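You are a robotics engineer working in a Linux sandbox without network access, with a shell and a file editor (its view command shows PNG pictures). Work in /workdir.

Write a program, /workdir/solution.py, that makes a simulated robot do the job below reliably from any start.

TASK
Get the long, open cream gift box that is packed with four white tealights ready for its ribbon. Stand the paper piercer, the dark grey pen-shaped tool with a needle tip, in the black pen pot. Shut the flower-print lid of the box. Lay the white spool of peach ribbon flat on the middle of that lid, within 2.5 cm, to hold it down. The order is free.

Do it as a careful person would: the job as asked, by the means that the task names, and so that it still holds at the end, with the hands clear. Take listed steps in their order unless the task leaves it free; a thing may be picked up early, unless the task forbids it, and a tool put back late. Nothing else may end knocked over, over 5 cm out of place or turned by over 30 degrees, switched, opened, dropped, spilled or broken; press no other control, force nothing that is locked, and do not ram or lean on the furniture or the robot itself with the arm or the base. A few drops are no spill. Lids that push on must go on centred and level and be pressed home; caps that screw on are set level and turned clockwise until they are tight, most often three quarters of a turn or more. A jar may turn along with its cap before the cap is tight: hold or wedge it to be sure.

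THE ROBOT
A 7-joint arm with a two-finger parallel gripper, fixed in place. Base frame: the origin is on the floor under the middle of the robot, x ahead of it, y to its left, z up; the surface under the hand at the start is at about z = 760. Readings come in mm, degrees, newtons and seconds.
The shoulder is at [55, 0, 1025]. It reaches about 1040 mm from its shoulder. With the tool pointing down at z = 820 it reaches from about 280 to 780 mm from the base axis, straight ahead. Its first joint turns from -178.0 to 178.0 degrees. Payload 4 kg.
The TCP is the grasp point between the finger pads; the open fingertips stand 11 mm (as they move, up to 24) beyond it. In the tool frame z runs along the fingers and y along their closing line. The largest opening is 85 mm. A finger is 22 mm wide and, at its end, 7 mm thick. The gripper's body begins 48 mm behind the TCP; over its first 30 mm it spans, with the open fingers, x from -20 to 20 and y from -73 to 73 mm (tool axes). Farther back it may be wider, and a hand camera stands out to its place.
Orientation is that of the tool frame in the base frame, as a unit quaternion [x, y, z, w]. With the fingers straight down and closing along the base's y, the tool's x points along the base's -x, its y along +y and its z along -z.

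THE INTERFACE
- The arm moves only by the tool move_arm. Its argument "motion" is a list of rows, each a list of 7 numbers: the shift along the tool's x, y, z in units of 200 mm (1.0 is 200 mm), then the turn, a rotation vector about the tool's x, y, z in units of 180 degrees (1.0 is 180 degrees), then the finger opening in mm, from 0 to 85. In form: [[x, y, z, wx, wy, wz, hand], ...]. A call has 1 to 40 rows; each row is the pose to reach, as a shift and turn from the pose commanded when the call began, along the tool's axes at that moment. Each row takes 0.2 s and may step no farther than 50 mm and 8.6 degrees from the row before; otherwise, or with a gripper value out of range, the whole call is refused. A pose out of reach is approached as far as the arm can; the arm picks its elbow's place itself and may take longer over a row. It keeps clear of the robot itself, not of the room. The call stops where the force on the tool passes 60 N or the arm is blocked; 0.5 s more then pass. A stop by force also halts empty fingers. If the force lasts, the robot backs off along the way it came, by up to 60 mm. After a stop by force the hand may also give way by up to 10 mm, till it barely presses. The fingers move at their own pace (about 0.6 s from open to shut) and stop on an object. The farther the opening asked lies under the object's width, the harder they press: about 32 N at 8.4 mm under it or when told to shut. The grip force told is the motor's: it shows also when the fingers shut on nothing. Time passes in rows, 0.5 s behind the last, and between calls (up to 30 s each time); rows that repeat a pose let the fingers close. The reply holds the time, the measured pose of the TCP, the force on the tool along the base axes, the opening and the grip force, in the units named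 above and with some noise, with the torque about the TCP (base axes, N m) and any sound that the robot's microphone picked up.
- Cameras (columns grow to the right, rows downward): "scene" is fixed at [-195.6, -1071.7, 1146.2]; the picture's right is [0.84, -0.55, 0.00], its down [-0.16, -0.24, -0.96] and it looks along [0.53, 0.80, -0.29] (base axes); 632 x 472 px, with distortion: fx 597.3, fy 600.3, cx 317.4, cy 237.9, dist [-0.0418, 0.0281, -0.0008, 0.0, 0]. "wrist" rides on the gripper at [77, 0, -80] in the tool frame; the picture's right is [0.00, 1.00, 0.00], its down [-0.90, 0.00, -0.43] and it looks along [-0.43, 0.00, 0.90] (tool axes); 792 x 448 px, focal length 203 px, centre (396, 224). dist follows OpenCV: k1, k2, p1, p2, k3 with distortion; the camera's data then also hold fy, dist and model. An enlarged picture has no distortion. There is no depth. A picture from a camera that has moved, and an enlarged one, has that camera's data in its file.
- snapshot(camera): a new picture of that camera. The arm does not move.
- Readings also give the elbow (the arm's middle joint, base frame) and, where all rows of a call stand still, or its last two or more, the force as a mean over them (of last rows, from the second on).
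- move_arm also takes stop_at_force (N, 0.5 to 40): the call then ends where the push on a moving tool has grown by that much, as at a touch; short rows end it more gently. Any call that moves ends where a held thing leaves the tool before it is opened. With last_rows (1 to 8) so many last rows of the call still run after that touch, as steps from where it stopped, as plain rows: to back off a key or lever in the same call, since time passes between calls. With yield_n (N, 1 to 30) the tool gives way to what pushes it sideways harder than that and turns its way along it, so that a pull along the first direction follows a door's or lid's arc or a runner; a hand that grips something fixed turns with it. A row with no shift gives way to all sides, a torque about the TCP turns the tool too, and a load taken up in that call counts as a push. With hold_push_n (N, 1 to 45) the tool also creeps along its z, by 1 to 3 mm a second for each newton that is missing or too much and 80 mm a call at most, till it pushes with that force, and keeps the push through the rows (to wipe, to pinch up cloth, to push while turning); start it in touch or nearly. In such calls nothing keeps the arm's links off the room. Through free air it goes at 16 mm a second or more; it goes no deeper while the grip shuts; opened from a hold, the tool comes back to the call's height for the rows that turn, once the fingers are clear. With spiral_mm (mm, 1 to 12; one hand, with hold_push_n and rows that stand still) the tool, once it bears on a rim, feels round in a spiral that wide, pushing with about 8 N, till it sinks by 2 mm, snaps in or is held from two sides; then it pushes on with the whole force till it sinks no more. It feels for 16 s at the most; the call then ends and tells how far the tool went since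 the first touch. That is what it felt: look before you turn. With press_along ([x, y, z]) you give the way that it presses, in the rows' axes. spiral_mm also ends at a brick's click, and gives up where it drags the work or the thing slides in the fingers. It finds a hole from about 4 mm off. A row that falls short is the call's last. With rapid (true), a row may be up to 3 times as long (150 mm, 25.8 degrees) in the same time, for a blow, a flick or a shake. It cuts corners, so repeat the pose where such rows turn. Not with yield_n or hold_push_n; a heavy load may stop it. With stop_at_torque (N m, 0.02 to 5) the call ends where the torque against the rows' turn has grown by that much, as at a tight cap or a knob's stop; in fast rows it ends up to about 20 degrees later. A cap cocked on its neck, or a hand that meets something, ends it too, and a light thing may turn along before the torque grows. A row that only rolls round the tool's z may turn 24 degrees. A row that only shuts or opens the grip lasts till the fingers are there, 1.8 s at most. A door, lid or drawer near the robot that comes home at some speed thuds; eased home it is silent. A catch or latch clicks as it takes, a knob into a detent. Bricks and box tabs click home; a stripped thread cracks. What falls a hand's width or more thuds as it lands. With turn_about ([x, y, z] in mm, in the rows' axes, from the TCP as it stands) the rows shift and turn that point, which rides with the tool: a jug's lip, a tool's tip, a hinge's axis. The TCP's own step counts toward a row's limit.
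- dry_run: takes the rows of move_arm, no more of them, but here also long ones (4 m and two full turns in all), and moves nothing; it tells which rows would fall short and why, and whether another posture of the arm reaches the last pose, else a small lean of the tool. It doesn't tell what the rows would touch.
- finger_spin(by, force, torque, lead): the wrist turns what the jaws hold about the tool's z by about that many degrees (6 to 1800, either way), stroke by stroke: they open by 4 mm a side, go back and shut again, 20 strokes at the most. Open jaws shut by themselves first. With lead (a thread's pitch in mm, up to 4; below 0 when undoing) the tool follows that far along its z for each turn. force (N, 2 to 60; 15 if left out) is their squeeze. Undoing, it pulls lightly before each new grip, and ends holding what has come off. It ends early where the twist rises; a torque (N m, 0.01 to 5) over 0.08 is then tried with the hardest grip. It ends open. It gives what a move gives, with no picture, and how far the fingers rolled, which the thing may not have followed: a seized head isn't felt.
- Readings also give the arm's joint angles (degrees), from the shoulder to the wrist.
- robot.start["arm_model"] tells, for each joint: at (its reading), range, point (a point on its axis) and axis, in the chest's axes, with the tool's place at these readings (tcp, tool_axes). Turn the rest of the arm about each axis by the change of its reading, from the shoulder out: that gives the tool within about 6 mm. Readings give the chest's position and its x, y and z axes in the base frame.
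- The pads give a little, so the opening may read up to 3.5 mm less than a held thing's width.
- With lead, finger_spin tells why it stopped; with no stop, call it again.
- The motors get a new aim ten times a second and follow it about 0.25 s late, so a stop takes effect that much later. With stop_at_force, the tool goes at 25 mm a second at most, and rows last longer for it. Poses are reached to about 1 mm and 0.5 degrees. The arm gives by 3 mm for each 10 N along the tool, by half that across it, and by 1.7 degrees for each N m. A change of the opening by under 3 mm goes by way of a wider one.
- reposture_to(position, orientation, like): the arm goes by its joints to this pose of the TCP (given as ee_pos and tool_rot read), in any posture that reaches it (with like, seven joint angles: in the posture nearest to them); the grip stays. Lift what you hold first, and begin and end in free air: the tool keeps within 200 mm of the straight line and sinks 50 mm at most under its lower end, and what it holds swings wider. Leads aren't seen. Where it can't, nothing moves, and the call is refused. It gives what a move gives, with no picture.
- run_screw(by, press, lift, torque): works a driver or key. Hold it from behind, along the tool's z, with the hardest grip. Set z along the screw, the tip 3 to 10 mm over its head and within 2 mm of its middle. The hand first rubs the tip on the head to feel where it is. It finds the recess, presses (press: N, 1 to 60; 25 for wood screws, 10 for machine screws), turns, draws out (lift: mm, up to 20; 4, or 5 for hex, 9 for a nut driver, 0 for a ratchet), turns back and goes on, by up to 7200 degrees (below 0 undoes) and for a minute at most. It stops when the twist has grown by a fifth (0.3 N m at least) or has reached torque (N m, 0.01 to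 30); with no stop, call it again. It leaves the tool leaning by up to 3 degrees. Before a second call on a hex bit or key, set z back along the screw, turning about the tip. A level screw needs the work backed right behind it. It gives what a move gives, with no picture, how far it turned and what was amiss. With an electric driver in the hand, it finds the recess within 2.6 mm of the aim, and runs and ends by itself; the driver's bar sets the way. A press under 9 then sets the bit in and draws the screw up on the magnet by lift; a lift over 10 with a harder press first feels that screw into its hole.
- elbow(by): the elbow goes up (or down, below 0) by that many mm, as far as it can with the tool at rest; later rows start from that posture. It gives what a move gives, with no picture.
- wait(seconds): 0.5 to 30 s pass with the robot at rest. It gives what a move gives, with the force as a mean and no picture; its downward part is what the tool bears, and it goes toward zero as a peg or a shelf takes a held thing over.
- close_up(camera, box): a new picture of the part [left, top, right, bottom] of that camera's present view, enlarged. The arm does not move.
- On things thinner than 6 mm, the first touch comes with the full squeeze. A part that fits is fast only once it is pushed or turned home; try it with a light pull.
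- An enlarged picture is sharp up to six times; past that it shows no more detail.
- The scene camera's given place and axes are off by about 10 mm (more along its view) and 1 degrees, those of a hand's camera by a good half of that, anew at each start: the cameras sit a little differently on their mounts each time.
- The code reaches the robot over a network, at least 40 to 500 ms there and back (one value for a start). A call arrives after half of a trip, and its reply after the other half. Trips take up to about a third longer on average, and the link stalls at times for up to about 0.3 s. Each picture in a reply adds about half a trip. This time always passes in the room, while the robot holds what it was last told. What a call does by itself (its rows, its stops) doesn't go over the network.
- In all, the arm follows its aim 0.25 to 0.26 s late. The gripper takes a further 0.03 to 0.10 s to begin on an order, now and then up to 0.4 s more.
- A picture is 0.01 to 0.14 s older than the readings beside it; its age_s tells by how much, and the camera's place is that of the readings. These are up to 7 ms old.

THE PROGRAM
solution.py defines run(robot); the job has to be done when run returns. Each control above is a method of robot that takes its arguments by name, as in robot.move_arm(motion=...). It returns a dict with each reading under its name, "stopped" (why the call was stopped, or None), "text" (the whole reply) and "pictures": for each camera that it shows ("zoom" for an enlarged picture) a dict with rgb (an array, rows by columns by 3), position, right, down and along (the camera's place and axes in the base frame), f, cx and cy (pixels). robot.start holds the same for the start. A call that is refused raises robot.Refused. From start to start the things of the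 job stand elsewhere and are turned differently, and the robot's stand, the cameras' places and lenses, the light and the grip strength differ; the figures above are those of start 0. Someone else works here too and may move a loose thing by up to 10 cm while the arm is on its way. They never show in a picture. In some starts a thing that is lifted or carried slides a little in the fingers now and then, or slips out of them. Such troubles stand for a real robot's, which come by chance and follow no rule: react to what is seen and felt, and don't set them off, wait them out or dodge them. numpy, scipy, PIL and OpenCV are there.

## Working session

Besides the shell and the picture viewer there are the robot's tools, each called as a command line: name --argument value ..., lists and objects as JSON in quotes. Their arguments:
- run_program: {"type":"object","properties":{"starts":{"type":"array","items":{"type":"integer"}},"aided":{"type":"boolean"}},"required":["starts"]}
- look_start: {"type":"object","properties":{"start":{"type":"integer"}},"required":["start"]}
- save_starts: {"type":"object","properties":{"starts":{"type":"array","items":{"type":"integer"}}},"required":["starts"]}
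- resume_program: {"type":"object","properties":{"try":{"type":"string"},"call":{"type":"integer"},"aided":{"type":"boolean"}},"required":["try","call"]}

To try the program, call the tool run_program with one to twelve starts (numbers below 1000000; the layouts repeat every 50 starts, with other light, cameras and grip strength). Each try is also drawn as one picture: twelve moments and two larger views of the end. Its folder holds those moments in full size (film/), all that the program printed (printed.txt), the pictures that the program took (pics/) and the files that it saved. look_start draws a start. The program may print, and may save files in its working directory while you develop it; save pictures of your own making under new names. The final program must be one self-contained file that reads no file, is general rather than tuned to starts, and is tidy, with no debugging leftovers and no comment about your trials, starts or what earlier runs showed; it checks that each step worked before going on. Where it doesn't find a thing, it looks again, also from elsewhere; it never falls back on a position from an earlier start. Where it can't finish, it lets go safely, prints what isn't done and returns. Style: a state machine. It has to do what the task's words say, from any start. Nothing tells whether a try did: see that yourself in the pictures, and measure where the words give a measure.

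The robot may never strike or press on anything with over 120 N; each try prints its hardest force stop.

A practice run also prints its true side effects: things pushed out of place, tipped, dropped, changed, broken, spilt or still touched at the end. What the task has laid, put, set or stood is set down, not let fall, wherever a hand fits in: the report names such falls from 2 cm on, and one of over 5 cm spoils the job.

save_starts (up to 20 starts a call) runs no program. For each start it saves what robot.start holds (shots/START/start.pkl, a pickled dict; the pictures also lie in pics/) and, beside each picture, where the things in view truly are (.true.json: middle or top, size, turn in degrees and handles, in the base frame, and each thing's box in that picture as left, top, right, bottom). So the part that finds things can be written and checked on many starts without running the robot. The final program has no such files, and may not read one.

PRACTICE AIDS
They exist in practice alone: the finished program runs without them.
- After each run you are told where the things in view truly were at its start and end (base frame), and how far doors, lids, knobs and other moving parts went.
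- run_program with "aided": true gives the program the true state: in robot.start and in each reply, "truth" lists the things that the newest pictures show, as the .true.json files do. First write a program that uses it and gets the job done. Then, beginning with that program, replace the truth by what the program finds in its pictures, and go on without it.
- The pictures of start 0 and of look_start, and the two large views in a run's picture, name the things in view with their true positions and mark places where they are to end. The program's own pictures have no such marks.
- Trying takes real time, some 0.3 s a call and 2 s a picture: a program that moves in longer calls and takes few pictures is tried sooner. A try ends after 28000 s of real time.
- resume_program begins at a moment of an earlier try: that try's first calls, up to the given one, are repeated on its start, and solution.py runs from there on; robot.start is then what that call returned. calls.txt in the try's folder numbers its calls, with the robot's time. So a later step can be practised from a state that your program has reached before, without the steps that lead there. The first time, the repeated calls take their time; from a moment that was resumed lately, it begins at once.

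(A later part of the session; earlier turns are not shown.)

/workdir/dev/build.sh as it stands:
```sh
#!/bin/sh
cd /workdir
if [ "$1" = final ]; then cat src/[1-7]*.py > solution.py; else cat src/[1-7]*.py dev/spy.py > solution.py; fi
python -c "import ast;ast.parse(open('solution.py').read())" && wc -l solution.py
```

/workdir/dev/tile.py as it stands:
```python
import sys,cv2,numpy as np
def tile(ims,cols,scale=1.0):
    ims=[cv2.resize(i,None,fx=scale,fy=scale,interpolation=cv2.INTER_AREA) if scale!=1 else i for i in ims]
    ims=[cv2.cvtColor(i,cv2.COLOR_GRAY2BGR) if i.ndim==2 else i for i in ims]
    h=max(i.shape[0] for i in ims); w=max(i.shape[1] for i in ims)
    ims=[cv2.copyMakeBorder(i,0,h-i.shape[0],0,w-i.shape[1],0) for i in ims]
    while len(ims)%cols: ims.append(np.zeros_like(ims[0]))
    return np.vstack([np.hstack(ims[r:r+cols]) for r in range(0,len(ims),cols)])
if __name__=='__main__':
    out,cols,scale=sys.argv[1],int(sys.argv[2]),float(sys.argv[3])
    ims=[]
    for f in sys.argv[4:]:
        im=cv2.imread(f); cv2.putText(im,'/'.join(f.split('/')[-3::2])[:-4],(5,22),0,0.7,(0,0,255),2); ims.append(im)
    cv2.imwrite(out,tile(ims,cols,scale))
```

run_program --starts '[159,157,155,104,106,108]'

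```text
start 159: the program ran to its end; ended at 551 s after 229 calls; force stops 0; side effects: none; picture: runs/050_start159/film.png
truly, at the start (base frame, mm): paper piercer middle [730.0, -265.0, 771.0], turned -63.0 degrees; pen pot top [463.0, -578.0, 764.0], turned -168.0 degrees; flowered gift box lid middle [665.0, -207.0, 806.0], turned to 110.7 degrees (shut 0.0, open 135.0); peach ribbon spool middle [892.0, -187.0, 766.0], turned 2.0 degrees; pencil middle [472.0, -548.0, 849.0], turned -106.0 degrees; pen middle [443.0, -558.0, 835.0], turned -48.0 degrees; pen middle [435.0, -583.0, 835.0], turned 14.0 degrees; marker pen middle [480.0, -577.0, 831.0], turned -62.0 degrees; pencil middle [453.0, -609.0, 849.0], turned 73.0 degrees; pen middle [481.0, -600.0, 835.0], turned 128.0 degrees; pen pot middle [463.0, -578.0, 809.0], turned -168.0 degrees; tealight middle [650.0, -268.0, 773.0], turned 111.0 degrees; tealight middle [643.0, -230.0, 773.0], turned 44.0 degrees; flowered gift box middle [639.0, -212.0, 775.0], turned -79.0 degrees; bone folder middle [678.0, -406.0, 768.0], turned -148.0 degrees; tealight middle [628.0, -156.0, 773.0], turned -90.0 degrees
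truly, at the end (base frame, mm): paper piercer middle [444.0, -592.0, 829.0], turned -166.0 degrees; pen pot top [463.0, -578.0, 764.0], turned -168.0 degrees; flowered gift box lid middle [635.0, -211.0, 784.0], turned to -0.0 degrees (shut 0.0, open 135.0); peach ribbon spool middle [638.0, -211.0, 792.0], turned -111.0 degrees; ribbon middle [634.0, -207.0, 795.0], its own corners [[613.0, -188.0, 797.0], [612.0, -189.0, 788.0], [606.0, -234.0, 791.0], [606.0, -230.0, 800.0]], 38% lying open; flowered gift box middle [637.0, -211.0, 774.0], turned -79.0 degrees; grid pad middle [716.0, -297.0, 762.0], turned -90.0 degrees; chipboard tag middle [615.0, 100.0, 761.0], turned -82.0 degrees; bone folder middle [676.0, -405.0, 768.0], turned -148.0 degrees; pencil middle [472.0, -548.0, 849.0], turned -106.0 degrees
truly, parts that move: flowered gift box lid turns from 0 (shut) to 135 (open) degrees: 110.7 at the start, -0 to 110.7 on the way, -0 at the end; green gift box lid turns from 0 (shut) to 135 (open) degrees: -0 at the start, -0 to -0 on the way, -0 at the end
While standing the piercer in the pot: what was held slipped out.
While standing the piercer in the pot: what was held slipped out.
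While standing the piercer in the pot: what was held slipped out.
While standing the piercer in the pot: what was held slipped out.
The box is ready for its ribbon.

start 157: the program ran to its end; ended at 369 s after 166 calls; force stops 0; side effects: none; picture: runs/050_start157/film.png
truly, at the start (base frame, mm): paper piercer middle [365.0, -670.0, 771.0], turned -109.0 degrees; pen pot top [55.0, -529.0, 764.0], turned 38.0 degrees; flowered gift box lid middle [361.0, -583.0, 807.0], turned to 110.0 degrees (shut 0.0, open 135.0); peach ribbon spool middle [450.0, -441.0, 767.0], turned 143.0 degrees; pencil middle [51.0, -497.0, 849.0], turned -81.0 degrees; pen middle [29.0, -518.0, 835.0], turned -26.0 degrees; pen middle [78.0, -512.0, 835.0], turned -140.0 degrees; pencil middle [60.0, -560.0, 849.0], turned 100.0 degrees; pen middle [82.0, -539.0, 835.0], turned 158.0 degrees; marker pen middle [41.0, -537.0, 831.0], turned 144.0 degrees; pen pot middle [55.0, -529.0, 809.0], turned 38.0 degrees; tealight middle [328.0, -583.0, 774.0], turned -1.0 degrees; flowered gift box middle [339.0, -568.0, 775.0], turned -124.0 degrees; tealight middle [350.0, -552.0, 774.0], turned -68.0 degrees; tealight middle [371.0, -521.0, 774.0], turned -135.0 degrees; bone folder middle [228.0, -732.0, 768.0], turned 167.0 degrees
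truly, at the end (base frame, mm): paper piercer middle [81.0, -526.0, 829.0], turned 20.0 degrees; pen pot top [55.0, -529.0, 764.0], turned 38.0 degrees; flowered gift box lid middle [328.0, -563.0, 784.0], turned to -0.0 degrees (shut 0.0, open 135.0); peach ribbon spool middle [331.0, -564.0, 792.0], turned -19.0 degrees; pencil middle [51.0, -497.0, 849.0], turned -81.0 degrees; pen middle [78.0, -512.0, 835.0], turned -140.0 degrees; pen middle [82.0, -539.0, 835.0], turned 158.0 degrees; pencil middle [60.0, -560.0, 849.0], turned 100.0 degrees; pen middle [29.0, -518.0, 835.0], turned -26.0 degrees; marker pen middle [41.0, -537.0, 831.0], turned 145.0 degrees; ribbon middle [330.0, -566.0, 792.0], its own corners [[307.0, -589.0, 796.0], [307.0, -589.0, 787.0], [352.0, -595.0, 787.0], [352.0, -593.0, 796.0]], 17% lying open; pen pot middle [55.0, -529.0, 809.0], turned 38.0 degrees; flowered gift box middle [330.0, -564.0, 774.0], turned -123.0 degrees; grid pad middle [328.0, -681.0, 762.0], turned -133.0 degrees; bone folder middle [224.0, -732.0, 768.0], turned 168.0 degrees; chipboard tag middle [541.0, -329.0, 761.0], turned -127.0 degrees
truly, parts that move: flowered gift box lid turns from 0 (shut) to 135 (open) degrees: 110 at the start, -0 to 110 on the way, -0 at the end; green gift box lid turns from 0 (shut) to 135 (open) degrees: -0 at the start, -0 to -0 on the way, -0 at the end
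While standing the piercer in the pot: the piercer has slid in the fingers.
The box is ready for its ribbon.

start 155: the program ran to its end; ended at 297 s after 137 calls; force stops 0; side effects: none; picture: runs/050_start155/film.png
truly, at the start (base frame, mm): paper piercer middle [362.0, -594.0, 772.0], turned -108.0 degrees; pen pot top [128.0, -496.0, 764.0], turned 135.0 degrees; flowered gift box lid middle [356.0, -507.0, 807.0], turned to 112.9 degrees (shut 0.0, open 135.0); peach ribbon spool middle [551.0, -630.0, 766.0], turned 139.0 degrees; chipboard tag middle [541.0, -258.0, 761.0], turned -127.0 degrees; chipboard tag middle [601.0, -304.0, 761.0], turned -141.0 degrees; score board middle [710.0, -139.0, 767.0], turned -135.0 degrees; tealight middle [366.0, -445.0, 774.0], turned -135.0 degrees; chipboard tag middle [640.0, -371.0, 761.0], turned -123.0 degrees; tealight middle [345.0, -477.0, 774.0], turned -67.0 degrees
truly, at the end (base frame, mm): paper piercer middle [104.0, -491.0, 829.0], turned -175.0 degrees; pen pot top [128.0, -496.0, 764.0], turned 135.0 degrees; flowered gift box lid middle [347.0, -512.0, 784.0], turned to -0.0 degrees (shut 0.0, open 135.0); peach ribbon spool middle [349.0, -513.0, 792.0], turned 28.0 degrees; pencil middle [159.0, -487.0, 849.0], turned -163.0 degrees; pen middle [134.0, -468.0, 835.0], turned -105.0 degrees; pen middle [109.0, -475.0, 835.0], turned -43.0 degrees; pencil middle [97.0, -504.0, 849.0], turned 15.0 degrees; marker pen middle [138.0, -509.0, 831.0], turned -119.0 degrees; pen middle [120.0, -523.0, 835.0], turned 70.0 degrees; pen pot middle [128.0, -496.0, 809.0], turned 135.0 degrees; flowered gift box middle [349.0, -513.0, 774.0], turned -128.0 degrees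; ribbon middle [404.0, -504.0, 781.0], its own corners [[351.0, -548.0, 796.0], [351.0, -548.0, 787.0], [424.0, -517.0, 781.0], [419.0, -524.0, 785.0]], 51% lying open; grid pad middle [337.0, -628.0, 762.0], turned -138.0 degrees; bone folder middle [229.0, -670.0, 768.0], turned 163.0 degrees; finished gift middle [355.0, -715.0, 782.0], turned -180.0 degrees
truly, parts that move: flowered gift box lid turns from 0 (shut) to 135 (open) degrees: 112.9 at the start, -0 to 112.9 on the way, -0 at the end; green gift box lid turns from 0 (shut) to 135 (open) degrees: -0 at the start, -0 to -0 on the way, -0 at the end; blue gift box lid turns from 0 (shut) to 135 (open) degrees: 30.6 at the start, 30.6 to 30.6 on the way, 30.6 at the end
The box is ready for its ribbon.

start 104: the program ran to its end; ended at 302 s after 136 calls; force stops 0; side effects: none; picture: runs/050_start104/film.png
truly, at the start (base frame, mm): paper piercer middle [365.0, -600.0, 770.0], turned -109.0 degrees; pen pot top [202.0, -361.0, 764.0], turned -80.0 degrees; flowered gift box lid middle [361.0, -512.0, 806.0], turned to 110.0 degrees (shut 0.0, open 135.0); peach ribbon spool middle [467.0, -551.0, 771.0], turned -135.0 degrees; pencil middle [232.0, -372.0, 849.0], turned 161.0 degrees; pen middle [206.0, -389.0, 835.0], turned 102.0 degrees; pencil middle [171.0, -351.0, 849.0], turned -18.0 degrees; pen middle [224.0, -344.0, 835.0], turned -144.0 degrees; pen middle [180.0, -381.0, 835.0], turned 40.0 degrees; marker pen middle [201.0, -345.0, 831.0], turned 27.0 degrees; pen pot middle [202.0, -361.0, 809.0], turned -80.0 degrees; tealight middle [350.0, -481.0, 773.0], turned -68.0 degrees; tealight middle [371.0, -450.0, 773.0], turned -135.0 degrees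; flowered gift box middle [339.0, -497.0, 774.0], turned -124.0 degrees; tealight middle [328.0, -513.0, 773.0], turned -1.0 degrees; tealight middle [307.0, -544.0, 773.0], turned 66.0 degrees
truly, at the end (base frame, mm): paper piercer middle [221.0, -378.0, 830.0], turned -40.0 degrees; pen pot top [202.0, -361.0, 764.0], turned -80.0 degrees; flowered gift box lid middle [337.0, -496.0, 784.0], turned to -0.0 degrees (shut 0.0, open 135.0); peach ribbon spool middle [340.0, -498.0, 791.0], turned 156.0 degrees; pencil middle [232.0, -372.0, 849.0], turned 161.0 degrees; pen middle [206.0, -389.0, 835.0], turned 102.0 degrees; pencil middle [171.0, -351.0, 849.0], turned -18.0 degrees; pen middle [224.0, -344.0, 835.0], turned -144.0 degrees; pen middle [180.0, -381.0, 835.0], turned 40.0 degrees; marker pen middle [201.0, -345.0, 831.0], turned 27.0 degrees; pen pot middle [202.0, -361.0, 809.0], turned -80.0 degrees; ribbon middle [341.0, -496.0, 791.0], its own corners [[366.0, -475.0, 796.0], [366.0, -475.0, 787.0], [321.0, -466.0, 787.0], [321.0, -466.0, 796.0]], 14% lying open; flowered gift box middle [339.0, -497.0, 774.0], turned -124.0 degrees; grid pad middle [334.0, -614.0, 762.0], turned -135.0 degrees; bone folder middle [228.0, -661.0, 768.0], turned 167.0 degrees; finished gift middle [357.0, -699.0, 782.0], turned -177.0 degrees
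truly, parts that move: flowered gift box lid turns from 0 (shut) to 135 (open) degrees: 110 at the start, -0 to 110 on the way, -0 at the end; green gift box lid turns from 0 (shut) to 135 (open) degrees: -0 at the start, -0 to -0 on the way, -0 at the end
The box is ready for its ribbon.

start 106: the program ran to its end; ended at 354 s after 152 calls; force stops 0; side effects: none; picture: runs/050_start106/film.png
truly, at the start (base frame, mm): paper piercer middle [330.0, -635.0, 770.0], turned -109.0 degrees; pen pot top [120.0, -371.0, 764.0], turned -140.0 degrees; flowered gift box lid middle [325.0, -547.0, 806.0], turned to 110.0 degrees (shut 0.0, open 135.0); peach ribbon spool middle [453.0, -579.0, 771.0], turned -45.0 degrees; pencil middle [114.0, -340.0, 849.0], turned -78.0 degrees; pen middle [92.0, -362.0, 835.0], turned -20.0 degrees; pencil middle [125.0, -403.0, 849.0], turned 101.0 degrees; pen middle [97.0, -389.0, 835.0], turned 42.0 degrees; pen middle [146.0, -382.0, 835.0], turned 156.0 degrees; marker pen middle [134.0, -362.0, 831.0], turned -34.0 degrees; pen pot middle [120.0, -371.0, 809.0], turned -140.0 degrees
truly, at the end (base frame, mm): paper piercer middle [104.0, -364.0, 830.0], turned 160.0 degrees; pen pot top [120.0, -371.0, 764.0], turned -140.0 degrees; flowered gift box lid middle [302.0, -531.0, 784.0], turned to -0.0 degrees (shut 0.0, open 135.0); peach ribbon spool middle [303.0, -535.0, 791.0], turned -146.0 degrees; pencil middle [125.0, -403.0, 849.0], turned 101.0 degrees; pen middle [146.0, -382.0, 835.0], turned 156.0 degrees; pencil middle [114.0, -340.0, 849.0], turned -78.0 degrees; marker pen middle [134.0, -362.0, 831.0], turned -33.0 degrees; pen middle [97.0, -389.0, 835.0], turned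 42.0 degrees; pen middle [92.0, -362.0, 835.0], turned -20.0 degrees; pen pot middle [120.0, -371.0, 809.0], turned -140.0 degrees; ribbon middle [301.0, -533.0, 791.0], its own corners [[297.0, -501.0, 796.0], [297.0, -501.0, 787.0], [266.0, -535.0, 787.0], [266.0, -535.0, 796.0]], 14% lying open; flowered gift box middle [304.0, -533.0, 774.0], turned -124.0 degrees; grid pad middle [298.0, -649.0, 762.0], turned -135.0 degrees; bone folder middle [193.0, -697.0, 768.0], turned 167.0 degrees; chipboard tag middle [506.0, -293.0, 761.0], turned -127.0 degrees
truly, parts that move: flowered gift box lid turns from 0 (shut) to 135 (open) degrees: 110 at the start, -0 to 110 on the way, -0 at the end; green gift box lid turns from 0 (shut) to 135 (open) degrees: -0 at the start, -0 to -0 on the way, -0 at the end
While standing the piercer in the pot: what was held slipped out.
The box is ready for its ribbon.

start 108: the program ran to its end; ended at 302 s after 135 calls; force stops 0; side effects: none; picture: runs/050_start108/film.png
truly, at the start (base frame, mm): paper piercer middle [682.0, -166.0, 770.0], turned -64.0 degrees; pen pot top [340.0, -432.0, 764.0], turned 17.0 degrees; flowered gift box lid middle [617.0, -107.0, 806.0], turned to 110.0 degrees (shut 0.0, open 135.0); peach ribbon spool middle [780.0, -46.0, 771.0], turned 10.0 degrees; pencil middle [347.0, -401.0, 849.0], turned -102.0 degrees; pen middle [320.0, -412.0, 835.0], turned -47.0 degrees; pencil middle [333.0, -463.0, 849.0], turned 79.0 degrees; marker pen middle [323.0, -435.0, 831.0], turned 123.0 degrees; pen middle [367.0, -425.0, 835.0], turned -161.0 degrees; pen middle [362.0, -451.0, 835.0], turned 137.0 degrees; pen pot middle [340.0, -432.0, 809.0], turned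 17.0 degrees
truly, at the end (base frame, mm): paper piercer middle [356.0, -415.0, 829.0], turned 61.0 degrees; pen pot top [340.0, -432.0, 764.0], turned 17.0 degrees; flowered gift box lid middle [589.0, -113.0, 784.0], turned to -0.0 degrees (shut 0.0, open 135.0); peach ribbon spool middle [591.0, -111.0, 791.0], turned -90.0 degrees; ribbon middle [589.0, -111.0, 791.0], its own corners [[560.0, -97.0, 796.0], [560.0, -97.0, 787.0], [570.0, -142.0, 787.0], [570.0, -142.0, 796.0]], 13% lying open; flowered gift box middle [591.0, -112.0, 774.0], turned -79.0 degrees; grid pad middle [670.0, -198.0, 762.0], turned -90.0 degrees; bone folder middle [629.0, -307.0, 768.0], turned -148.0 degrees; pencil middle [347.0, -401.0, 849.0], turned -102.0 degrees; finished gift middle [746.0, -242.0, 782.0], turned -132.0 degrees; bead pot lid middle [760.0, 57.0, 784.0], turned -90.0 degrees; pen middle [367.0, -425.0, 835.0], turned -160.0 degrees; pen middle [320.0, -412.0, 835.0], turned -47.0 degrees; bead pot middle [763.0, 57.0, 773.0], turned -90.0 degrees; chipboard tag middle [565.0, 200.0, 761.0], turned -82.0 degrees; pen middle [362.0, -451.0, 835.0], turned 137.0 degrees
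truly, parts that move: flowered gift box lid turns from 0 (shut) to 135 (open) degrees: 110 at the start, -0 to 110 on the way, -0 at the end; green gift box lid turns from 0 (shut) to 135 (open) degrees: -0 at the start, -0 to -0 on the way, -0 at the end
The box is ready for its ribbon.
```

```bash
cd /workdir && sh dev/build.sh final && grep -n -i -E "spy|pickle|open\(|truth|debug" solution.py
```

```text
1857 solution.py
```

run_program --starts '[30,31,32,33,34,35,36,37,38,39]'

```text
start 30: the program ran to its end; ended at 356 s after 135 calls; force stops 0; side effects: none; picture: runs/051_start30/film.png
truly, at the start (base frame, mm): paper piercer middle [401.0, -635.0, 770.0], turned -109.0 degrees; pen pot top [35.0, -586.0, 764.0], turned -86.0 degrees; flowered gift box lid middle [396.0, -547.0, 806.0], turned to 110.0 degrees (shut 0.0, open 135.0); peach ribbon spool middle [502.0, -587.0, 771.0], turned -135.0 degrees; tealight middle [406.0, -485.0, 773.0], turned -135.0 degrees; tealight middle [385.0, -517.0, 773.0], turned -68.0 degrees; flowered gift box middle [374.0, -532.0, 774.0], turned -124.0 degrees; tealight middle [364.0, -548.0, 773.0], turned -1.0 degrees; tealight middle [342.0, -579.0, 773.0], turned 66.0 degrees; chipboard tag middle [576.0, -293.0, 761.0], turned -127.0 degrees; pen middle [59.0, -571.0, 835.0], turned -150.0 degrees; pencil middle [64.0, -600.0, 849.0], turned 155.0 degrees; ribbon middle [501.0, -586.0, 771.0], its own corners [[490.0, -555.0, 776.0], [490.0, -555.0, 767.0], [466.0, -593.0, 767.0], [465.0, -593.0, 776.0]], 14% lying open; marker pen middle [36.0, -569.0, 831.0], turned 20.0 degrees
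truly, at the end (base frame, mm): paper piercer middle [49.0, -609.0, 830.0], turned -49.0 degrees; pen pot top [35.0, -586.0, 764.0], turned -86.0 degrees; flowered gift box lid middle [372.0, -531.0, 784.0], turned to -0.0 degrees (shut 0.0, open 135.0); peach ribbon spool middle [374.0, -533.0, 791.0], turned -175.0 degrees; ribbon middle [374.0, -531.0, 791.0], its own corners [[386.0, -501.0, 796.0], [386.0, -501.0, 787.0], [342.0, -515.0, 787.0], [342.0, -514.0, 796.0]], 14% lying open; flowered gift box middle [374.0, -532.0, 774.0], turned -124.0 degrees; pen middle [59.0, -571.0, 835.0], turned -150.0 degrees; pencil middle [64.0, -600.0, 849.0], turned 155.0 degrees; marker pen middle [36.0, -569.0, 831.0], turned 20.0 degrees; pencil middle [6.0, -573.0, 849.0], turned -24.0 degrees; pen middle [36.0, -614.0, 835.0], turned 96.0 degrees; pen middle [12.0, -603.0, 835.0], turned 34.0 degrees; pen pot middle [35.0, -586.0, 809.0], turned -86.0 degrees; grid pad middle [369.0, -649.0, 762.0], turned -135.0 degrees; bone folder middle [264.0, -697.0, 768.0], turned 167.0 degrees
truly, parts that move: flowered gift box lid turns from 0 (shut) to 135 (open) degrees: 110 at the start, -0 to 110 on the way, -0 at the end; green gift box lid turns from 0 (shut) to 135 (open) degrees: -0 at the start, -0 to -0 on the way, -0 at the end
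The box is ready for its ribbon.

start 31: the program ran to its end; ended at 299 s after 136 calls; force stops 0; side effects: none; picture: runs/051_start31/film.png
truly, at the start (base frame, mm): paper piercer middle [365.0, -670.0, 770.0], turned -109.0 degrees; pen pot top [83.0, -399.0, 764.0], turned 5.0 degrees; flowered gift box lid middle [361.0, -583.0, 806.0], turned to 110.0 degrees (shut 0.0, open 135.0); peach ribbon spool middle [490.0, -471.0, 766.0], turned 137.0 degrees; chipboard tag middle [541.0, -329.0, 761.0], turned -127.0 degrees; score board middle [710.0, -209.0, 767.0], turned -135.0 degrees; chipboard tag middle [601.0, -375.0, 761.0], turned -141.0 degrees
truly, at the end (base frame, mm): paper piercer middle [106.0, -409.0, 829.0], turned -7.0 degrees; pen pot top [83.0, -399.0, 764.0], turned 5.0 degrees; flowered gift box lid middle [337.0, -567.0, 784.0], turned to -0.0 degrees (shut 0.0, open 135.0); peach ribbon spool middle [340.0, -569.0, 791.0], turned 147.0 degrees; pencil middle [96.0, -370.0, 849.0], turned -114.0 degrees; pen middle [111.0, -398.0, 835.0], turned -173.0 degrees; pen middle [100.0, -422.0, 834.0], turned 125.0 degrees; pencil middle [70.0, -429.0, 849.0], turned 68.0 degrees; pen middle [67.0, -376.0, 835.0], turned -59.0 degrees; marker pen middle [66.0, -399.0, 831.0], turned 112.0 degrees; pen pot middle [83.0, -399.0, 809.0], turned 5.0 degrees; ribbon middle [340.0, -567.0, 791.0], its own corners [[369.0, -551.0, 796.0], [369.0, -551.0, 787.0], [326.0, -534.0, 787.0], [326.0, -534.0, 796.0]], 13% lying open; flowered gift box middle [339.0, -568.0, 774.0], turned -124.0 degrees; grid pad middle [334.0, -684.0, 762.0], turned -135.0 degrees; bone folder middle [228.0, -732.0, 768.0], turned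 167.0 degrees; chipboard tag middle [541.0, -329.0, 761.0], turned -127.0 degrees
truly, parts that move: flowered gift box lid turns from 0 (shut) to 135 (open) degrees: 110 at the start, -0 to 110 on the way, -0 at the end; green gift box lid turns from 0 (shut) to 135 (open) degrees: -0 at the start, -0 to -0 on the way, -0 at the end
The box is ready for its ribbon.

start 32: the program ran to its end; ended at 381 s after 177 calls; force stops 0; side effects: none; picture: runs/051_start32/film.png
truly, at the start (base frame, mm): paper piercer middle [782.0, -266.0, 770.0], turned -64.0 degrees; pen pot top [400.0, -479.0, 764.0], turned -5.0 degrees; flowered gift box lid middle [717.0, -207.0, 806.0], turned to 110.0 degrees (shut 0.0, open 135.0); peach ribbon spool middle [820.0, -160.0, 771.0], turned -90.0 degrees; pencil middle [418.0, -453.0, 849.0], turned -124.0 degrees; pen middle [389.0, -453.0, 835.0], turned -69.0 degrees; pencil middle [382.0, -506.0, 849.0], turned 57.0 degrees; marker pen middle [384.0, -476.0, 831.0], turned 102.0 degrees; pen middle [428.0, -482.0, 835.0], turned 177.0 degrees; pen middle [413.0, -505.0, 835.0], turned 115.0 degrees; pen pot middle [400.0, -479.0, 809.0], turned -5.0 degrees
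truly, at the end (base frame, mm): paper piercer middle [422.0, -466.0, 830.0], turned 51.0 degrees; pen pot top [400.0, -479.0, 764.0], turned -5.0 degrees; flowered gift box lid middle [689.0, -213.0, 784.0], turned to -0.0 degrees (shut 0.0, open 135.0); peach ribbon spool middle [693.0, -211.0, 791.0], turned -130.0 degrees; ribbon middle [692.0, -210.0, 791.0], its own corners [[678.0, -180.0, 796.0], [678.0, -180.0, 787.0], [657.0, -221.0, 787.0], [657.0, -221.0, 796.0]], 14% lying open; pencil middle [418.0, -453.0, 849.0], turned -122.0 degrees; flowered gift box middle [691.0, -212.0, 774.0], turned -79.0 degrees; pen middle [389.0, -453.0, 835.0], turned -69.0 degrees; pen middle [428.0, -482.0, 835.0], turned -178.0 degrees; marker pen middle [384.0, -476.0, 831.0], turned 102.0 degrees; pencil middle [382.0, -506.0, 849.0], turned 57.0 degrees; pen middle [413.0, -505.0, 835.0], turned 115.0 degrees; pen pot middle [400.0, -479.0, 809.0], turned -5.0 degrees; grid pad middle [770.0, -298.0, 762.0], turned -90.0 degrees; chipboard tag middle [665.0, 100.0, 761.0], turned -82.0 degrees
truly, parts that move: flowered gift box lid turns from 0 (shut) to 135 (open) degrees: 110 at the start, -0 to 110 on the way, -0 at the end; green gift box lid turns from 0 (shut) to 135 (open) degrees: -0 at the start, -0 to -0 on the way, -0 at the end
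While standing the piercer in the pot: what was held slipped out.
The box is ready for its ribbon.

start 33: the program ran to its end; ended at 310 s after 135 calls; force stops 0; side effects: none; picture: runs/051_start33/film.png
truly, at the start (base frame, mm): paper piercer middle [732.0, -166.0, 770.0], turned -64.0 degrees; pen pot top [346.0, -447.0, 764.0], turned 20.0 degrees; flowered gift box lid middle [667.0, -107.0, 806.0], turned to 110.0 degrees (shut 0.0, open 135.0); peach ribbon spool middle [770.0, -60.0, 771.0], turned -90.0 degrees; tealight middle [630.0, -56.0, 773.0], turned -90.0 degrees; tealight middle [638.0, -93.0, 773.0], turned -23.0 degrees; flowered gift box middle [641.0, -112.0, 774.0], turned -79.0 degrees; tealight middle [645.0, -131.0, 773.0], turned 44.0 degrees; chipboard tag middle [615.0, 200.0, 761.0], turned -82.0 degrees; tealight middle [652.0, -168.0, 773.0], turned 111.0 degrees; chipboard tag middle [690.0, 210.0, 761.0], turned -96.0 degrees; ribbon middle [768.0, -60.0, 771.0], its own corners [[739.0, -46.0, 776.0], [739.0, -46.0, 767.0], [749.0, -90.0, 767.0], [748.0, -90.0, 776.0]], 14% lying open; bead pot lid middle [810.0, 58.0, 784.0], turned -90.0 degrees; grid pad middle [720.0, -198.0, 762.0], turned -90.0 degrees; chipboard tag middle [765.0, 190.0, 761.0], turned -78.0 degrees; bead pot middle [813.0, 58.0, 773.0], turned -90.0 degrees
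truly, at the end (base frame, mm): paper piercer middle [362.0, -427.0, 829.0], turned 43.0 degrees; pen pot top [346.0, -447.0, 764.0], turned 20.0 degrees; flowered gift box lid middle [639.0, -112.0, 784.0], turned to -0.0 degrees (shut 0.0, open 135.0); peach ribbon spool middle [643.0, -113.0, 791.0], turned -149.0 degrees; ribbon middle [641.0, -112.0, 791.0], its own corners [[639.0, -79.0, 796.0], [639.0, -79.0, 787.0], [606.0, -111.0, 787.0], [606.0, -110.0, 796.0]], 14% lying open; flowered gift box middle [641.0, -112.0, 774.0], turned -79.0 degrees; grid pad middle [720.0, -198.0, 762.0], turned -90.0 degrees; bone folder middle [679.0, -306.0, 768.0], turned -148.0 degrees; pencil middle [351.0, -415.0, 849.0], turned -99.0 degrees; pen middle [373.0, -438.0, 835.0], turned -158.0 degrees; pen middle [325.0, -428.0, 835.0], turned -44.0 degrees; chipboard tag middle [615.0, 200.0, 761.0], turned -82.0 degrees; finished gift middle [796.0, -242.0, 782.0], turned -132.0 degrees; bead pot lid middle [810.0, 58.0, 784.0], turned -90.0 degrees
truly, parts that move: flowered gift box lid turns from 0 (shut) to 135 (open) degrees: 110 at the start, -0 to 110 on the way, -0 at the end; green gift box lid turns from 0 (shut) to 135 (open) degrees: -0 at the start, -0 to -0 on the way, -0 at the end
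The box is ready for its ribbon.

start 34: the program ran to its end; ended at 461 s after 220 calls; force stops 0; side effects: none; picture: runs/051_start34/film.png
truly, at the start (base frame, mm): paper piercer middle [732.0, -216.0, 770.0], turned -64.0 degrees; pen pot top [397.0, -456.0, 764.0], turned 173.0 degrees; flowered gift box lid middle [667.0, -157.0, 806.0], turned to 110.0 degrees (shut 0.0, open 135.0); peach ribbon spool middle [770.0, -110.0, 771.0], turned -90.0 degrees; pencil middle [416.0, -430.0, 849.0], turned -124.0 degrees; pen middle [385.0, -430.0, 835.0], turned -67.0 degrees; marker pen middle [413.0, -460.0, 831.0], turned -80.0 degrees; pen middle [369.0, -452.0, 835.0], turned -5.0 degrees; pen middle [407.0, -482.0, 835.0], turned 109.0 degrees; pencil middle [378.0, -482.0, 849.0], turned 54.0 degrees; pen pot middle [397.0, -456.0, 809.0], turned 173.0 degrees; tealight middle [652.0, -218.0, 773.0], turned 111.0 degrees; tealight middle [645.0, -181.0, 773.0], turned 44.0 degrees; flowered gift box middle [641.0, -162.0, 774.0], turned -79.0 degrees; tealight middle [638.0, -143.0, 773.0], turned -23.0 degrees; bone folder middle [679.0, -356.0, 768.0], turned -148.0 degrees
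truly, at the end (base frame, mm): paper piercer middle [392.0, -472.0, 829.0], turned -42.0 degrees; pen pot top [397.0, -456.0, 764.0], turned 173.0 degrees; flowered gift box lid middle [639.0, -163.0, 784.0], turned to -0.0 degrees (shut 0.0, open 135.0); peach ribbon spool middle [641.0, -162.0, 791.0], turned -145.0 degrees; ribbon middle [639.0, -160.0, 791.0], its own corners [[635.0, -128.0, 796.0], [635.0, -128.0, 787.0], [604.0, -162.0, 787.0], [604.0, -161.0, 796.0]], 15% lying open; flowered gift box middle [641.0, -162.0, 774.0], turned -79.0 degrees; pencil middle [416.0, -430.0, 849.0], turned -124.0 degrees; pen middle [385.0, -430.0, 835.0], turned -67.0 degrees; pen middle [369.0, -452.0, 835.0], turned -5.0 degrees; grid pad middle [720.0, -248.0, 762.0], turned -90.0 degrees; marker pen middle [413.0, -460.0, 831.0], turned -80.0 degrees; pencil middle [378.0, -482.0, 849.0], turned 54.0 degrees; pen middle [408.0, -482.0, 835.0], turned 116.0 degrees; bone folder middle [679.0, -356.0, 768.0], turned -148.0 degrees; pen pot middle [397.0, -456.0, 809.0], turned 173.0 degrees
truly, parts that move: flowered gift box lid turns from 0 (shut) to 135 (open) degrees: 110 at the start, -0 to 110 on the way, -0 at the end; green gift box lid turns from 0 (shut) to 135 (open) degrees: -0 at the start, -0 to -0 on the way, -0 at the end
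While standing the piercer in the pot: what was held slipped out.
While standing the piercer in the pot: what was held slipped out.
While standing the piercer in the pot: what was held slipped out.
While standing the piercer in the pot: what was held slipped out.
The box is ready for its ribbon.

start 35: the program ran to its end; ended at 347 s after 153 calls; force stops 0; side effects: none; picture: runs/051_start35/film.png
truly, at the start (base frame, mm): paper piercer middle [365.0, -741.0, 770.0], turned -109.0 degrees; pen pot top [253.0, -532.0, 764.0], turned -19.0 degrees; flowered gift box lid middle [361.0, -653.0, 806.0], turned to 110.0 degrees (shut 0.0, open 135.0); peach ribbon spool middle [468.0, -648.0, 771.0], turned 135.0 degrees; pencil middle [276.0, -511.0, 849.0], turned -138.0 degrees; pen middle [248.0, -505.0, 835.0], turned -83.0 degrees; marker pen middle [238.0, -525.0, 831.0], turned 88.0 degrees; pen middle [279.0, -542.0, 835.0], turned 163.0 degrees; pencil middle [229.0, -554.0, 849.0], turned 44.0 degrees; pen middle [259.0, -560.0, 835.0], turned 101.0 degrees; pen pot middle [253.0, -532.0, 809.0], turned -19.0 degrees; tealight middle [371.0, -591.0, 773.0], turned -135.0 degrees; tealight middle [350.0, -623.0, 773.0], turned -68.0 degrees; flowered gift box middle [339.0, -638.0, 774.0], turned -124.0 degrees; chipboard tag middle [541.0, -399.0, 761.0], turned -127.0 degrees; tealight middle [328.0, -654.0, 773.0], turned -1.0 degrees
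truly, at the end (base frame, mm): paper piercer middle [277.0, -528.0, 829.0], turned 16.0 degrees; pen pot top [253.0, -532.0, 764.0], turned -19.0 degrees; flowered gift box lid middle [337.0, -637.0, 784.0], turned to -0.0 degrees (shut 0.0, open 135.0); peach ribbon spool middle [340.0, -639.0, 791.0], turned 16.0 degrees; pencil middle [276.0, -511.0, 849.0], turned -138.0 degrees; pen middle [248.0, -505.0, 835.0], turned -83.0 degrees; pencil middle [229.0, -554.0, 849.0], turned 44.0 degrees; pen middle [279.0, -542.0, 835.0], turned 164.0 degrees; marker pen middle [238.0, -525.0, 831.0], turned 88.0 degrees; pen middle [259.0, -560.0, 835.0], turned 101.0 degrees; pen pot middle [253.0, -532.0, 809.0], turned -19.0 degrees; ribbon middle [341.0, -641.0, 791.0], its own corners [[335.0, -673.0, 796.0], [335.0, -673.0, 787.0], [375.0, -651.0, 787.0], [375.0, -652.0, 796.0]], 14% lying open; flowered gift box middle [339.0, -639.0, 774.0], turned -124.0 degrees; chipboard tag middle [541.0, -399.0, 761.0], turned -127.0 degrees
truly, parts that move: flowered gift box lid turns from 0 (shut) to 135 (open) degrees: 110 at the start, -0 to 110 on the way, -0 at the end; green gift box lid turns from 0 (shut) to 135 (open) degrees: -0 at the start, -0 to -0 on the way, -0 at the end
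The box is ready for its ribbon.

start 36: the program ran to its end; ended at 282 s after 136 calls; force stops 0; side effects: none; picture: runs/051_start36/film.png
truly, at the start (base frame, mm): paper piercer middle [732.0, -266.0, 770.0], turned -64.0 degrees; pen pot top [460.0, -523.0, 764.0], turned 40.0 degrees; flowered gift box lid middle [667.0, -207.0, 806.0], turned to 110.0 degrees (shut 0.0, open 135.0); peach ribbon spool middle [770.0, -160.0, 771.0], turned -90.0 degrees; tealight middle [630.0, -156.0, 773.0], turned -90.0 degrees; tealight middle [637.0, -193.0, 773.0], turned -23.0 degrees; flowered gift box middle [641.0, -212.0, 774.0], turned -79.0 degrees; tealight middle [645.0, -231.0, 773.0], turned 44.0 degrees; tealight middle [652.0, -268.0, 773.0], turned 111.0 degrees; chipboard tag middle [615.0, 100.0, 761.0], turned -82.0 degrees; pencil middle [454.0, -492.0, 849.0], turned -79.0 degrees; ribbon middle [768.0, -161.0, 771.0], its own corners [[739.0, -146.0, 776.0], [739.0, -146.0, 767.0], [749.0, -191.0, 767.0], [748.0, -191.0, 776.0]], 14% lying open; pen middle [482.0, -506.0, 835.0], turned -138.0 degrees; grid pad middle [720.0, -298.0, 762.0], turned -90.0 degrees
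truly, at the end (base frame, mm): paper piercer middle [485.0, -518.0, 830.0], turned 23.0 degrees; pen pot top [460.0, -523.0, 764.0], turned 40.0 degrees; flowered gift box lid middle [639.0, -213.0, 784.0], turned to -0.0 degrees (shut 0.0, open 135.0); peach ribbon spool middle [642.0, -211.0, 791.0], turned -130.0 degrees; ribbon middle [639.0, -210.0, 791.0], its own corners [[627.0, -180.0, 796.0], [627.0, -180.0, 787.0], [606.0, -221.0, 787.0], [606.0, -221.0, 796.0]], 14% lying open; flowered gift box middle [641.0, -212.0, 774.0], turned -79.0 degrees; pencil middle [454.0, -492.0, 849.0], turned -79.0 degrees; pen middle [482.0, -506.0, 835.0], turned -138.0 degrees; pen middle [434.0, -513.0, 835.0], turned -24.0 degrees; grid pad middle [720.0, -298.0, 762.0], turned -90.0 degrees; pen middle [487.0, -532.0, 834.0], turned 160.0 degrees; marker pen middle [446.0, -532.0, 831.0], turned 147.0 degrees; bone folder middle [679.0, -407.0, 768.0], turned -148.0 degrees; pencil middle [466.0, -554.0, 849.0], turned 103.0 degrees; chipboard tag middle [615.0, 100.0, 761.0], turned -82.0 degrees; pen pot middle [460.0, -523.0, 809.0], turned 40.0 degrees
truly, parts that move: flowered gift box lid turns from 0 (shut) to 135 (open) degrees: 110 at the start, -0 to 110 on the way, -0 at the end; green gift box lid turns from 0 (shut) to 135 (open) degrees: -0 at the start, -0 to -0 on the way, -0 at the end
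The box is ready for its ribbon.

start 37: the program ran to its end; ended at 283 s after 136 calls; force stops 0; side effects: none; picture: runs/051_start37/film.png
truly, at the start (base frame, mm): paper piercer middle [732.0, -266.0, 770.0], turned -64.0 degrees; pen pot top [508.0, -563.0, 764.0], turned -164.0 degrees; flowered gift box lid middle [667.0, -207.0, 806.0], turned to 110.0 degrees (shut 0.0, open 135.0); peach ribbon spool middle [770.0, -160.0, 771.0], turned -90.0 degrees; chipboard tag middle [615.0, 100.0, 761.0], turned -82.0 degrees; tealight middle [630.0, -156.0, 773.0], turned -90.0 degrees; tealight middle [638.0, -193.0, 773.0], turned -23.0 degrees; flowered gift box middle [641.0, -212.0, 774.0], turned -79.0 degrees; chipboard tag middle [690.0, 110.0, 761.0], turned -96.0 degrees; tealight middle [645.0, -231.0, 773.0], turned 44.0 degrees; tealight middle [652.0, -268.0, 773.0], turned 111.0 degrees; chipboard tag middle [765.0, 90.0, 761.0], turned -78.0 degrees; ribbon middle [768.0, -160.0, 771.0], its own corners [[739.0, -146.0, 776.0], [739.0, -146.0, 767.0], [749.0, -190.0, 767.0], [748.0, -190.0, 776.0]], 14% lying open; bead pot lid middle [810.0, -42.0, 784.0], turned -90.0 degrees; bead pot middle [813.0, -42.0, 773.0], turned -90.0 degrees
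truly, at the end (base frame, mm): paper piercer middle [495.0, -585.0, 830.0], turned -126.0 degrees; pen pot top [508.0, -563.0, 764.0], turned -164.0 degrees; flowered gift box lid middle [639.0, -213.0, 784.0], turned to -0.0 degrees (shut 0.0, open 135.0); peach ribbon spool middle [642.0, -214.0, 791.0], turned -140.0 degrees; ribbon middle [641.0, -212.0, 791.0], its own corners [[633.0, -181.0, 796.0], [633.0, -181.0, 787.0], [605.0, -217.0, 787.0], [605.0, -217.0, 796.0]], 13% lying open; flowered gift box middle [641.0, -212.0, 774.0], turned -79.0 degrees; grid pad middle [720.0, -298.0, 762.0], turned -90.0 degrees; pencil middle [515.0, -532.0, 849.0], turned -101.0 degrees; pen middle [486.0, -544.0, 835.0], turned -44.0 degrees; bone folder middle [679.0, -406.0, 768.0], turned -148.0 degrees; chipboard tag middle [615.0, 100.0, 761.0], turned -82.0 degrees
truly, parts that move: flowered gift box lid turns from 0 (shut) to 135 (open) degrees: 110 at the start, -0 to 110 on the way, -0 at the end; green gift box lid turns from 0 (shut) to 135 (open) degrees: -0 at the start, -0 to -0 on the way, -0 at the end
The box is ready for its ribbon.

start 38: the program ran to its end; ended at 294 s after 138 calls; force stops 0; side effects: pen pot pencil5 was pushed out of place; picture: runs/051_start38/film.png
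truly, at the start (base frame, mm): paper piercer middle [682.0, -266.0, 770.0], turned -64.0 degrees; pen pot top [455.0, -538.0, 764.0], turned -169.0 degrees; flowered gift box lid middle [617.0, -207.0, 806.0], turned to 110.0 degrees (shut 0.0, open 135.0); peach ribbon spool middle [781.0, -180.0, 771.0], turned -8.0 degrees; pencil middle [465.0, -508.0, 849.0], turned -107.0 degrees; pen middle [435.0, -517.0, 835.0], turned -49.0 degrees; pen middle [427.0, -542.0, 835.0], turned 13.0 degrees; pencil middle [444.0, -568.0, 849.0], turned 72.0 degrees; marker pen middle [472.0, -537.0, 831.0], turned -63.0 degrees; pen middle [473.0, -560.0, 835.0], turned 127.0 degrees; pen pot middle [455.0, -538.0, 809.0], turned -169.0 degrees; tealight middle [602.0, -268.0, 773.0], turned 111.0 degrees; tealight middle [595.0, -231.0, 773.0], turned 44.0 degrees; bone folder middle [629.0, -407.0, 768.0], turned -148.0 degrees; flowered gift box middle [591.0, -212.0, 774.0], turned -79.0 degrees; tealight middle [587.0, -193.0, 773.0], turned -23.0 degrees
truly, at the end (base frame, mm): paper piercer middle [450.0, -538.0, 819.0], turned -134.0 degrees; pen pot top [455.0, -538.0, 764.0], turned -169.0 degrees; flowered gift box lid middle [589.0, -213.0, 784.0], turned to -0.0 degrees (shut 0.0, open 135.0); peach ribbon spool middle [593.0, -211.0, 791.0], turned -67.0 degrees; ribbon middle [591.0, -212.0, 791.0], its own corners [[558.0, -210.0, 796.0], [558.0, -210.0, 787.0], [585.0, -248.0, 787.0], [585.0, -248.0, 796.0]], 14% lying open; flowered gift box middle [591.0, -212.0, 774.0], turned -79.0 degrees; grid pad middle [670.0, -298.0, 762.0], turned -90.0 degrees; bone folder middle [629.0, -407.0, 768.0], turned -148.0 degrees; pen middle [435.0, -517.0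, 834.0], turned -49.0 degrees; chipboard tag middle [565.0, 100.0, 761.0], turned -82.0 degrees; bead pot lid middle [760.0, -43.0, 784.0], turned -90.0 degrees; pencil middle [434.0, -531.0, 838.0], turned 28.0 degrees; finished gift middle [746.0, -342.0, 782.0], turned -132.0 degrees; bead pot middle [763.0, -43.0, 773.0], turned -90.0 degrees; marker pen middle [472.0, -537.0, 831.0], turned -63.0 degrees; pen middle [428.0, -545.0, 835.0], turned 33.0 degrees
truly, parts that move: flowered gift box lid turns from 0 (shut) to 135 (open) degrees: 110 at the start, -0 to 110 on the way, -0 at the end; green gift box lid turns from 0 (shut) to 135 (open) degrees: -0 at the start, -0 to -0 on the way, -0 at the end
The box is ready for its ribbon.

start 39: the program ran to its end; ended at 297 s after 135 calls; force stops 0; side effects: none; picture: runs/051_start39/film.png
truly, at the start (base frame, mm): paper piercer middle [401.0, -706.0, 770.0], turned -109.0 degrees; pen pot top [101.0, -668.0, 764.0], turned 33.0 degrees; flowered gift box lid middle [396.0, -618.0, 806.0], turned to 110.0 degrees (shut 0.0, open 135.0); peach ribbon spool middle [528.0, -721.0, 771.0], turned -134.0 degrees; pencil middle [99.0, -636.0, 849.0], turned -86.0 degrees; pen middle [76.0, -655.0, 835.0], turned -31.0 degrees; pen middle [125.0, -654.0, 835.0], turned -145.0 degrees; marker pen middle [86.0, -676.0, 831.0], turned 140.0 degrees; pen middle [127.0, -680.0, 835.0], turned 153.0 degrees; pencil middle [104.0, -700.0, 849.0], turned 96.0 degrees; pen pot middle [101.0, -668.0, 809.0], turned 33.0 degrees; tealight middle [342.0, -650.0, 773.0], turned 66.0 degrees; tealight middle [364.0, -619.0, 773.0], turned -1.0 degrees; flowered gift box middle [374.0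, -603.0, 774.0], turned -124.0 degrees; tealight middle [385.0, -587.0, 773.0], turned -68.0 degrees; tealight middle [406.0, -556.0, 773.0], turned -135.0 degrees
truly, at the end (base frame, mm): paper piercer middle [114.0, -689.0, 829.0], turned -70.0 degrees; pen pot top [101.0, -668.0, 764.0], turned 33.0 degrees; flowered gift box lid middle [372.0, -602.0, 784.0], turned to -0.0 degrees (shut 0.0, open 135.0); peach ribbon spool middle [375.0, -604.0, 791.0], turned -74.0 degrees; pencil middle [99.0, -636.0, 849.0], turned -86.0 degrees; pen middle [125.0, -654.0, 835.0], turned -145.0 degrees; ribbon middle [373.0, -605.0, 791.0], its own corners [[341.0, -599.0, 796.0], [341.0, -599.0, 787.0], [363.0, -639.0, 787.0], [363.0, -639.0, 796.0]], 14% lying open; pen middle [127.0, -680.0, 835.0], turned 153.0 degrees; pen middle [76.0, -655.0, 835.0], turned -31.0 degrees; flowered gift box middle [374.0, -603.0, 774.0], turned -124.0 degrees; pencil middle [104.0, -700.0, 849.0], turned 96.0 degrees; marker pen middle [86.0, -676.0, 831.0], turned 140.0 degrees; pen pot middle [101.0, -668.0, 809.0], turned 33.0 degrees
truly, parts that move: flowered gift box lid turns from 0 (shut) to 135 (open) degrees: 110 at the start, -0 to 110 on the way, -0 at the end; green gift box lid turns from 0 (shut) to 135 (open) degrees: -0 at the start, -0 to -0 on the way, -0 at the end
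The box is ready for its ribbon.
```

View /workdir/runs/051_start38/film.png

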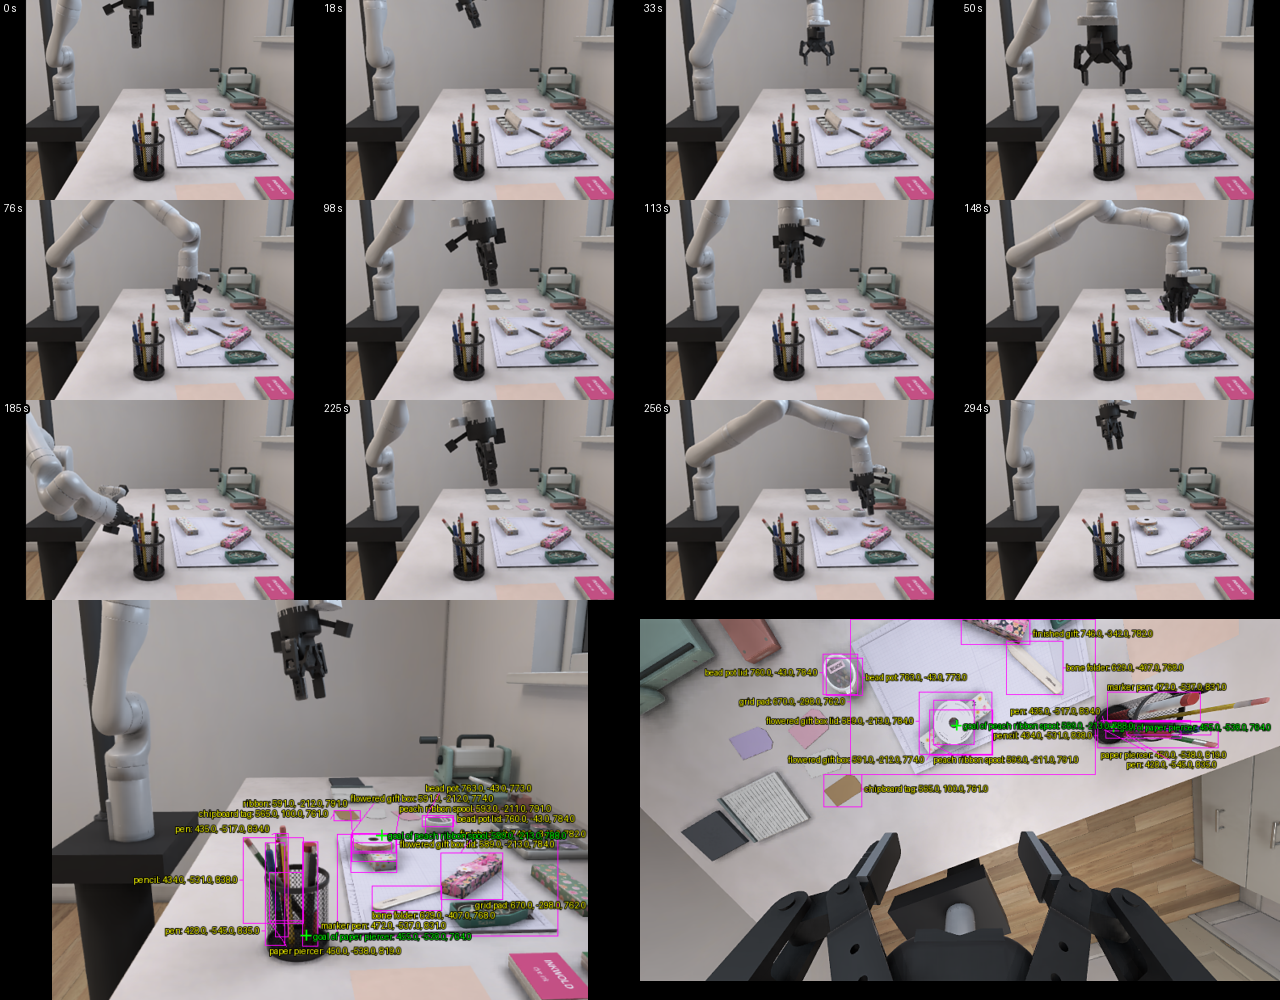

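```bash
cd /workdir && cut -c1-170 runs/051_start38/calls.txt | sed -n 30,112p; ls runs/051_start38/pics | grep png | tr '\n' ' '
```

```text
30 60.5 s close_up
31 67.3 s move_arm
32 69.9 s move_arm
33 76.0 s move_arm
34 77.8 s move_arm
35 79.0 s move_arm
36 81.2 s move_arm
37 83.6 s move_arm
38 83.7 s close_up
39 86.3 s move_arm
40 86.4 s close_up
41 88.5 s move_arm
42 88.6 s close_up
43 97.9 s move_arm
44 98.1 s close_up
45 104.3 s move_arm
46 104.4 s close_up
47 108.9 s move_arm
48 109.0 s close_up
49 113.0 s move_arm
50 113.1 s close_up
51 114.8 s move_arm
52 114.9 s close_up
53 117.0 s move_arm
54 117.0 s close_up
55 121.5 s move_arm
56 121.6 s close_up
57 124.0 s move_arm
58 124.1 s close_up
59 138.7 s move_arm
60 138.8 s close_up
61 140.3 s move_arm
62 140.3 s close_up
63 141.6 s move_arm
64 141.7 s close_up
65 147.8 s move_arm
66 147.8 s close_up
67 150.0 s move_arm
68 151.9 s move_arm
69 153.3 s move_arm
70 157.7 s move_arm
71 160.2 s move_arm
72 161.6 s move_arm
73 163.7 s move_arm
74 170.0 s move_arm
75 170.0 s close_up
76 173.1 s move_arm
77 173.2 s close_up
78 175.5 s move_arm
79 175.6 s close_up
80 184.8 s move_arm
81 184.9 s close_up
82 187.0 s move_arm
83 188.9 s move_arm
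84 190.3 s move_arm
85 190.3 s close_up
86 193.4 s move_arm
87 193.5 s close_up
88 198.2 s move_arm
89 198.2 s close_up
90 198.4 s close_up
91 205.7 s move_arm
92 208.3 s move_arm
93 208.4 s close_up
94 209.9 s move_arm
95 213.1 s move_arm
96 216.5 s move_arm
97 219.1 s move_arm
98 220.1 s reposture_to
99 225.2 s move_arm
100 225.2 s close_up
101 231.3 s move_arm
102 231.4 s close_up
103 235.9 s move_arm
104 236.0 s close_up
105 242.4 s move_arm
106 243.3 s reposture_to
107 245.5 s move_arm
108 245.6 s close_up
109 249.9 s move_arm
110 250.0 s close_up
111 252.3 s move_arm
112 252.4 s close_up
000_scene.png 000_wrist.png 005_zoom.png 008_zoom.png 010_zoom.png 013_zoom.png 016_zoom.png 018_zoom.png 021_zoom.png 023_zoom.png 027_zoom.png 029_zoom.png 032_zoom.png 034_zoom.png 037_zoom.png 039_zoom.png 050_zoom.png 053_zoom.png 055_zoom.png 058_zoom.png 061_zoom.png 063_zoom.png 066_zoom.png 068_zoom.png 070_zoom.png 073_zoom.png 075_zoom.png 078_zoom.png 080_zoom.png 082_zoom.png 085_zoom.png 096_zoom.png 098_zoom.png 100_zoom.png 103_zoom.png 107_zoom.png 109_zoom.png 112_zoom.png 113_zoom.png 116_zoom.png 125_zoom.png 127_zoom.png 129_zoom.png 134_zoom.png 136_zoom.png 138_zoom.png 140_zoom.png 143_zoom.png 154_zoom.png 160_zoom.png 163_zoom.png 165_zoom.png 
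```

```bash
cd /workdir && P=runs/051_start38/pics; python dev/tile.py view/a.png 3 0.66 $P/061_zoom.png $P/066_zoom.png $P/070_zoom.png $P/107_zoom.png $P/109_zoom.png $P/112_zoom.png $P/113_zoom.png $P/116_zoom.png $P/125_zoom.png $P/127_zoom.png $P/129_zoom.png $P/103_zoom.png; cat $P/113_zoom.json
```

```text
{"position": [506.3, -448.3, 1112.4], "right": [0.8701, -0.4928, -0.0012], "down": [-0.2996, -0.531, 0.7926], "along": [-0.3912, -0.6894, -0.6097], "f": 664.2, "cx": 400.9, "cy": 670.4, "age_s": 0.141}
```

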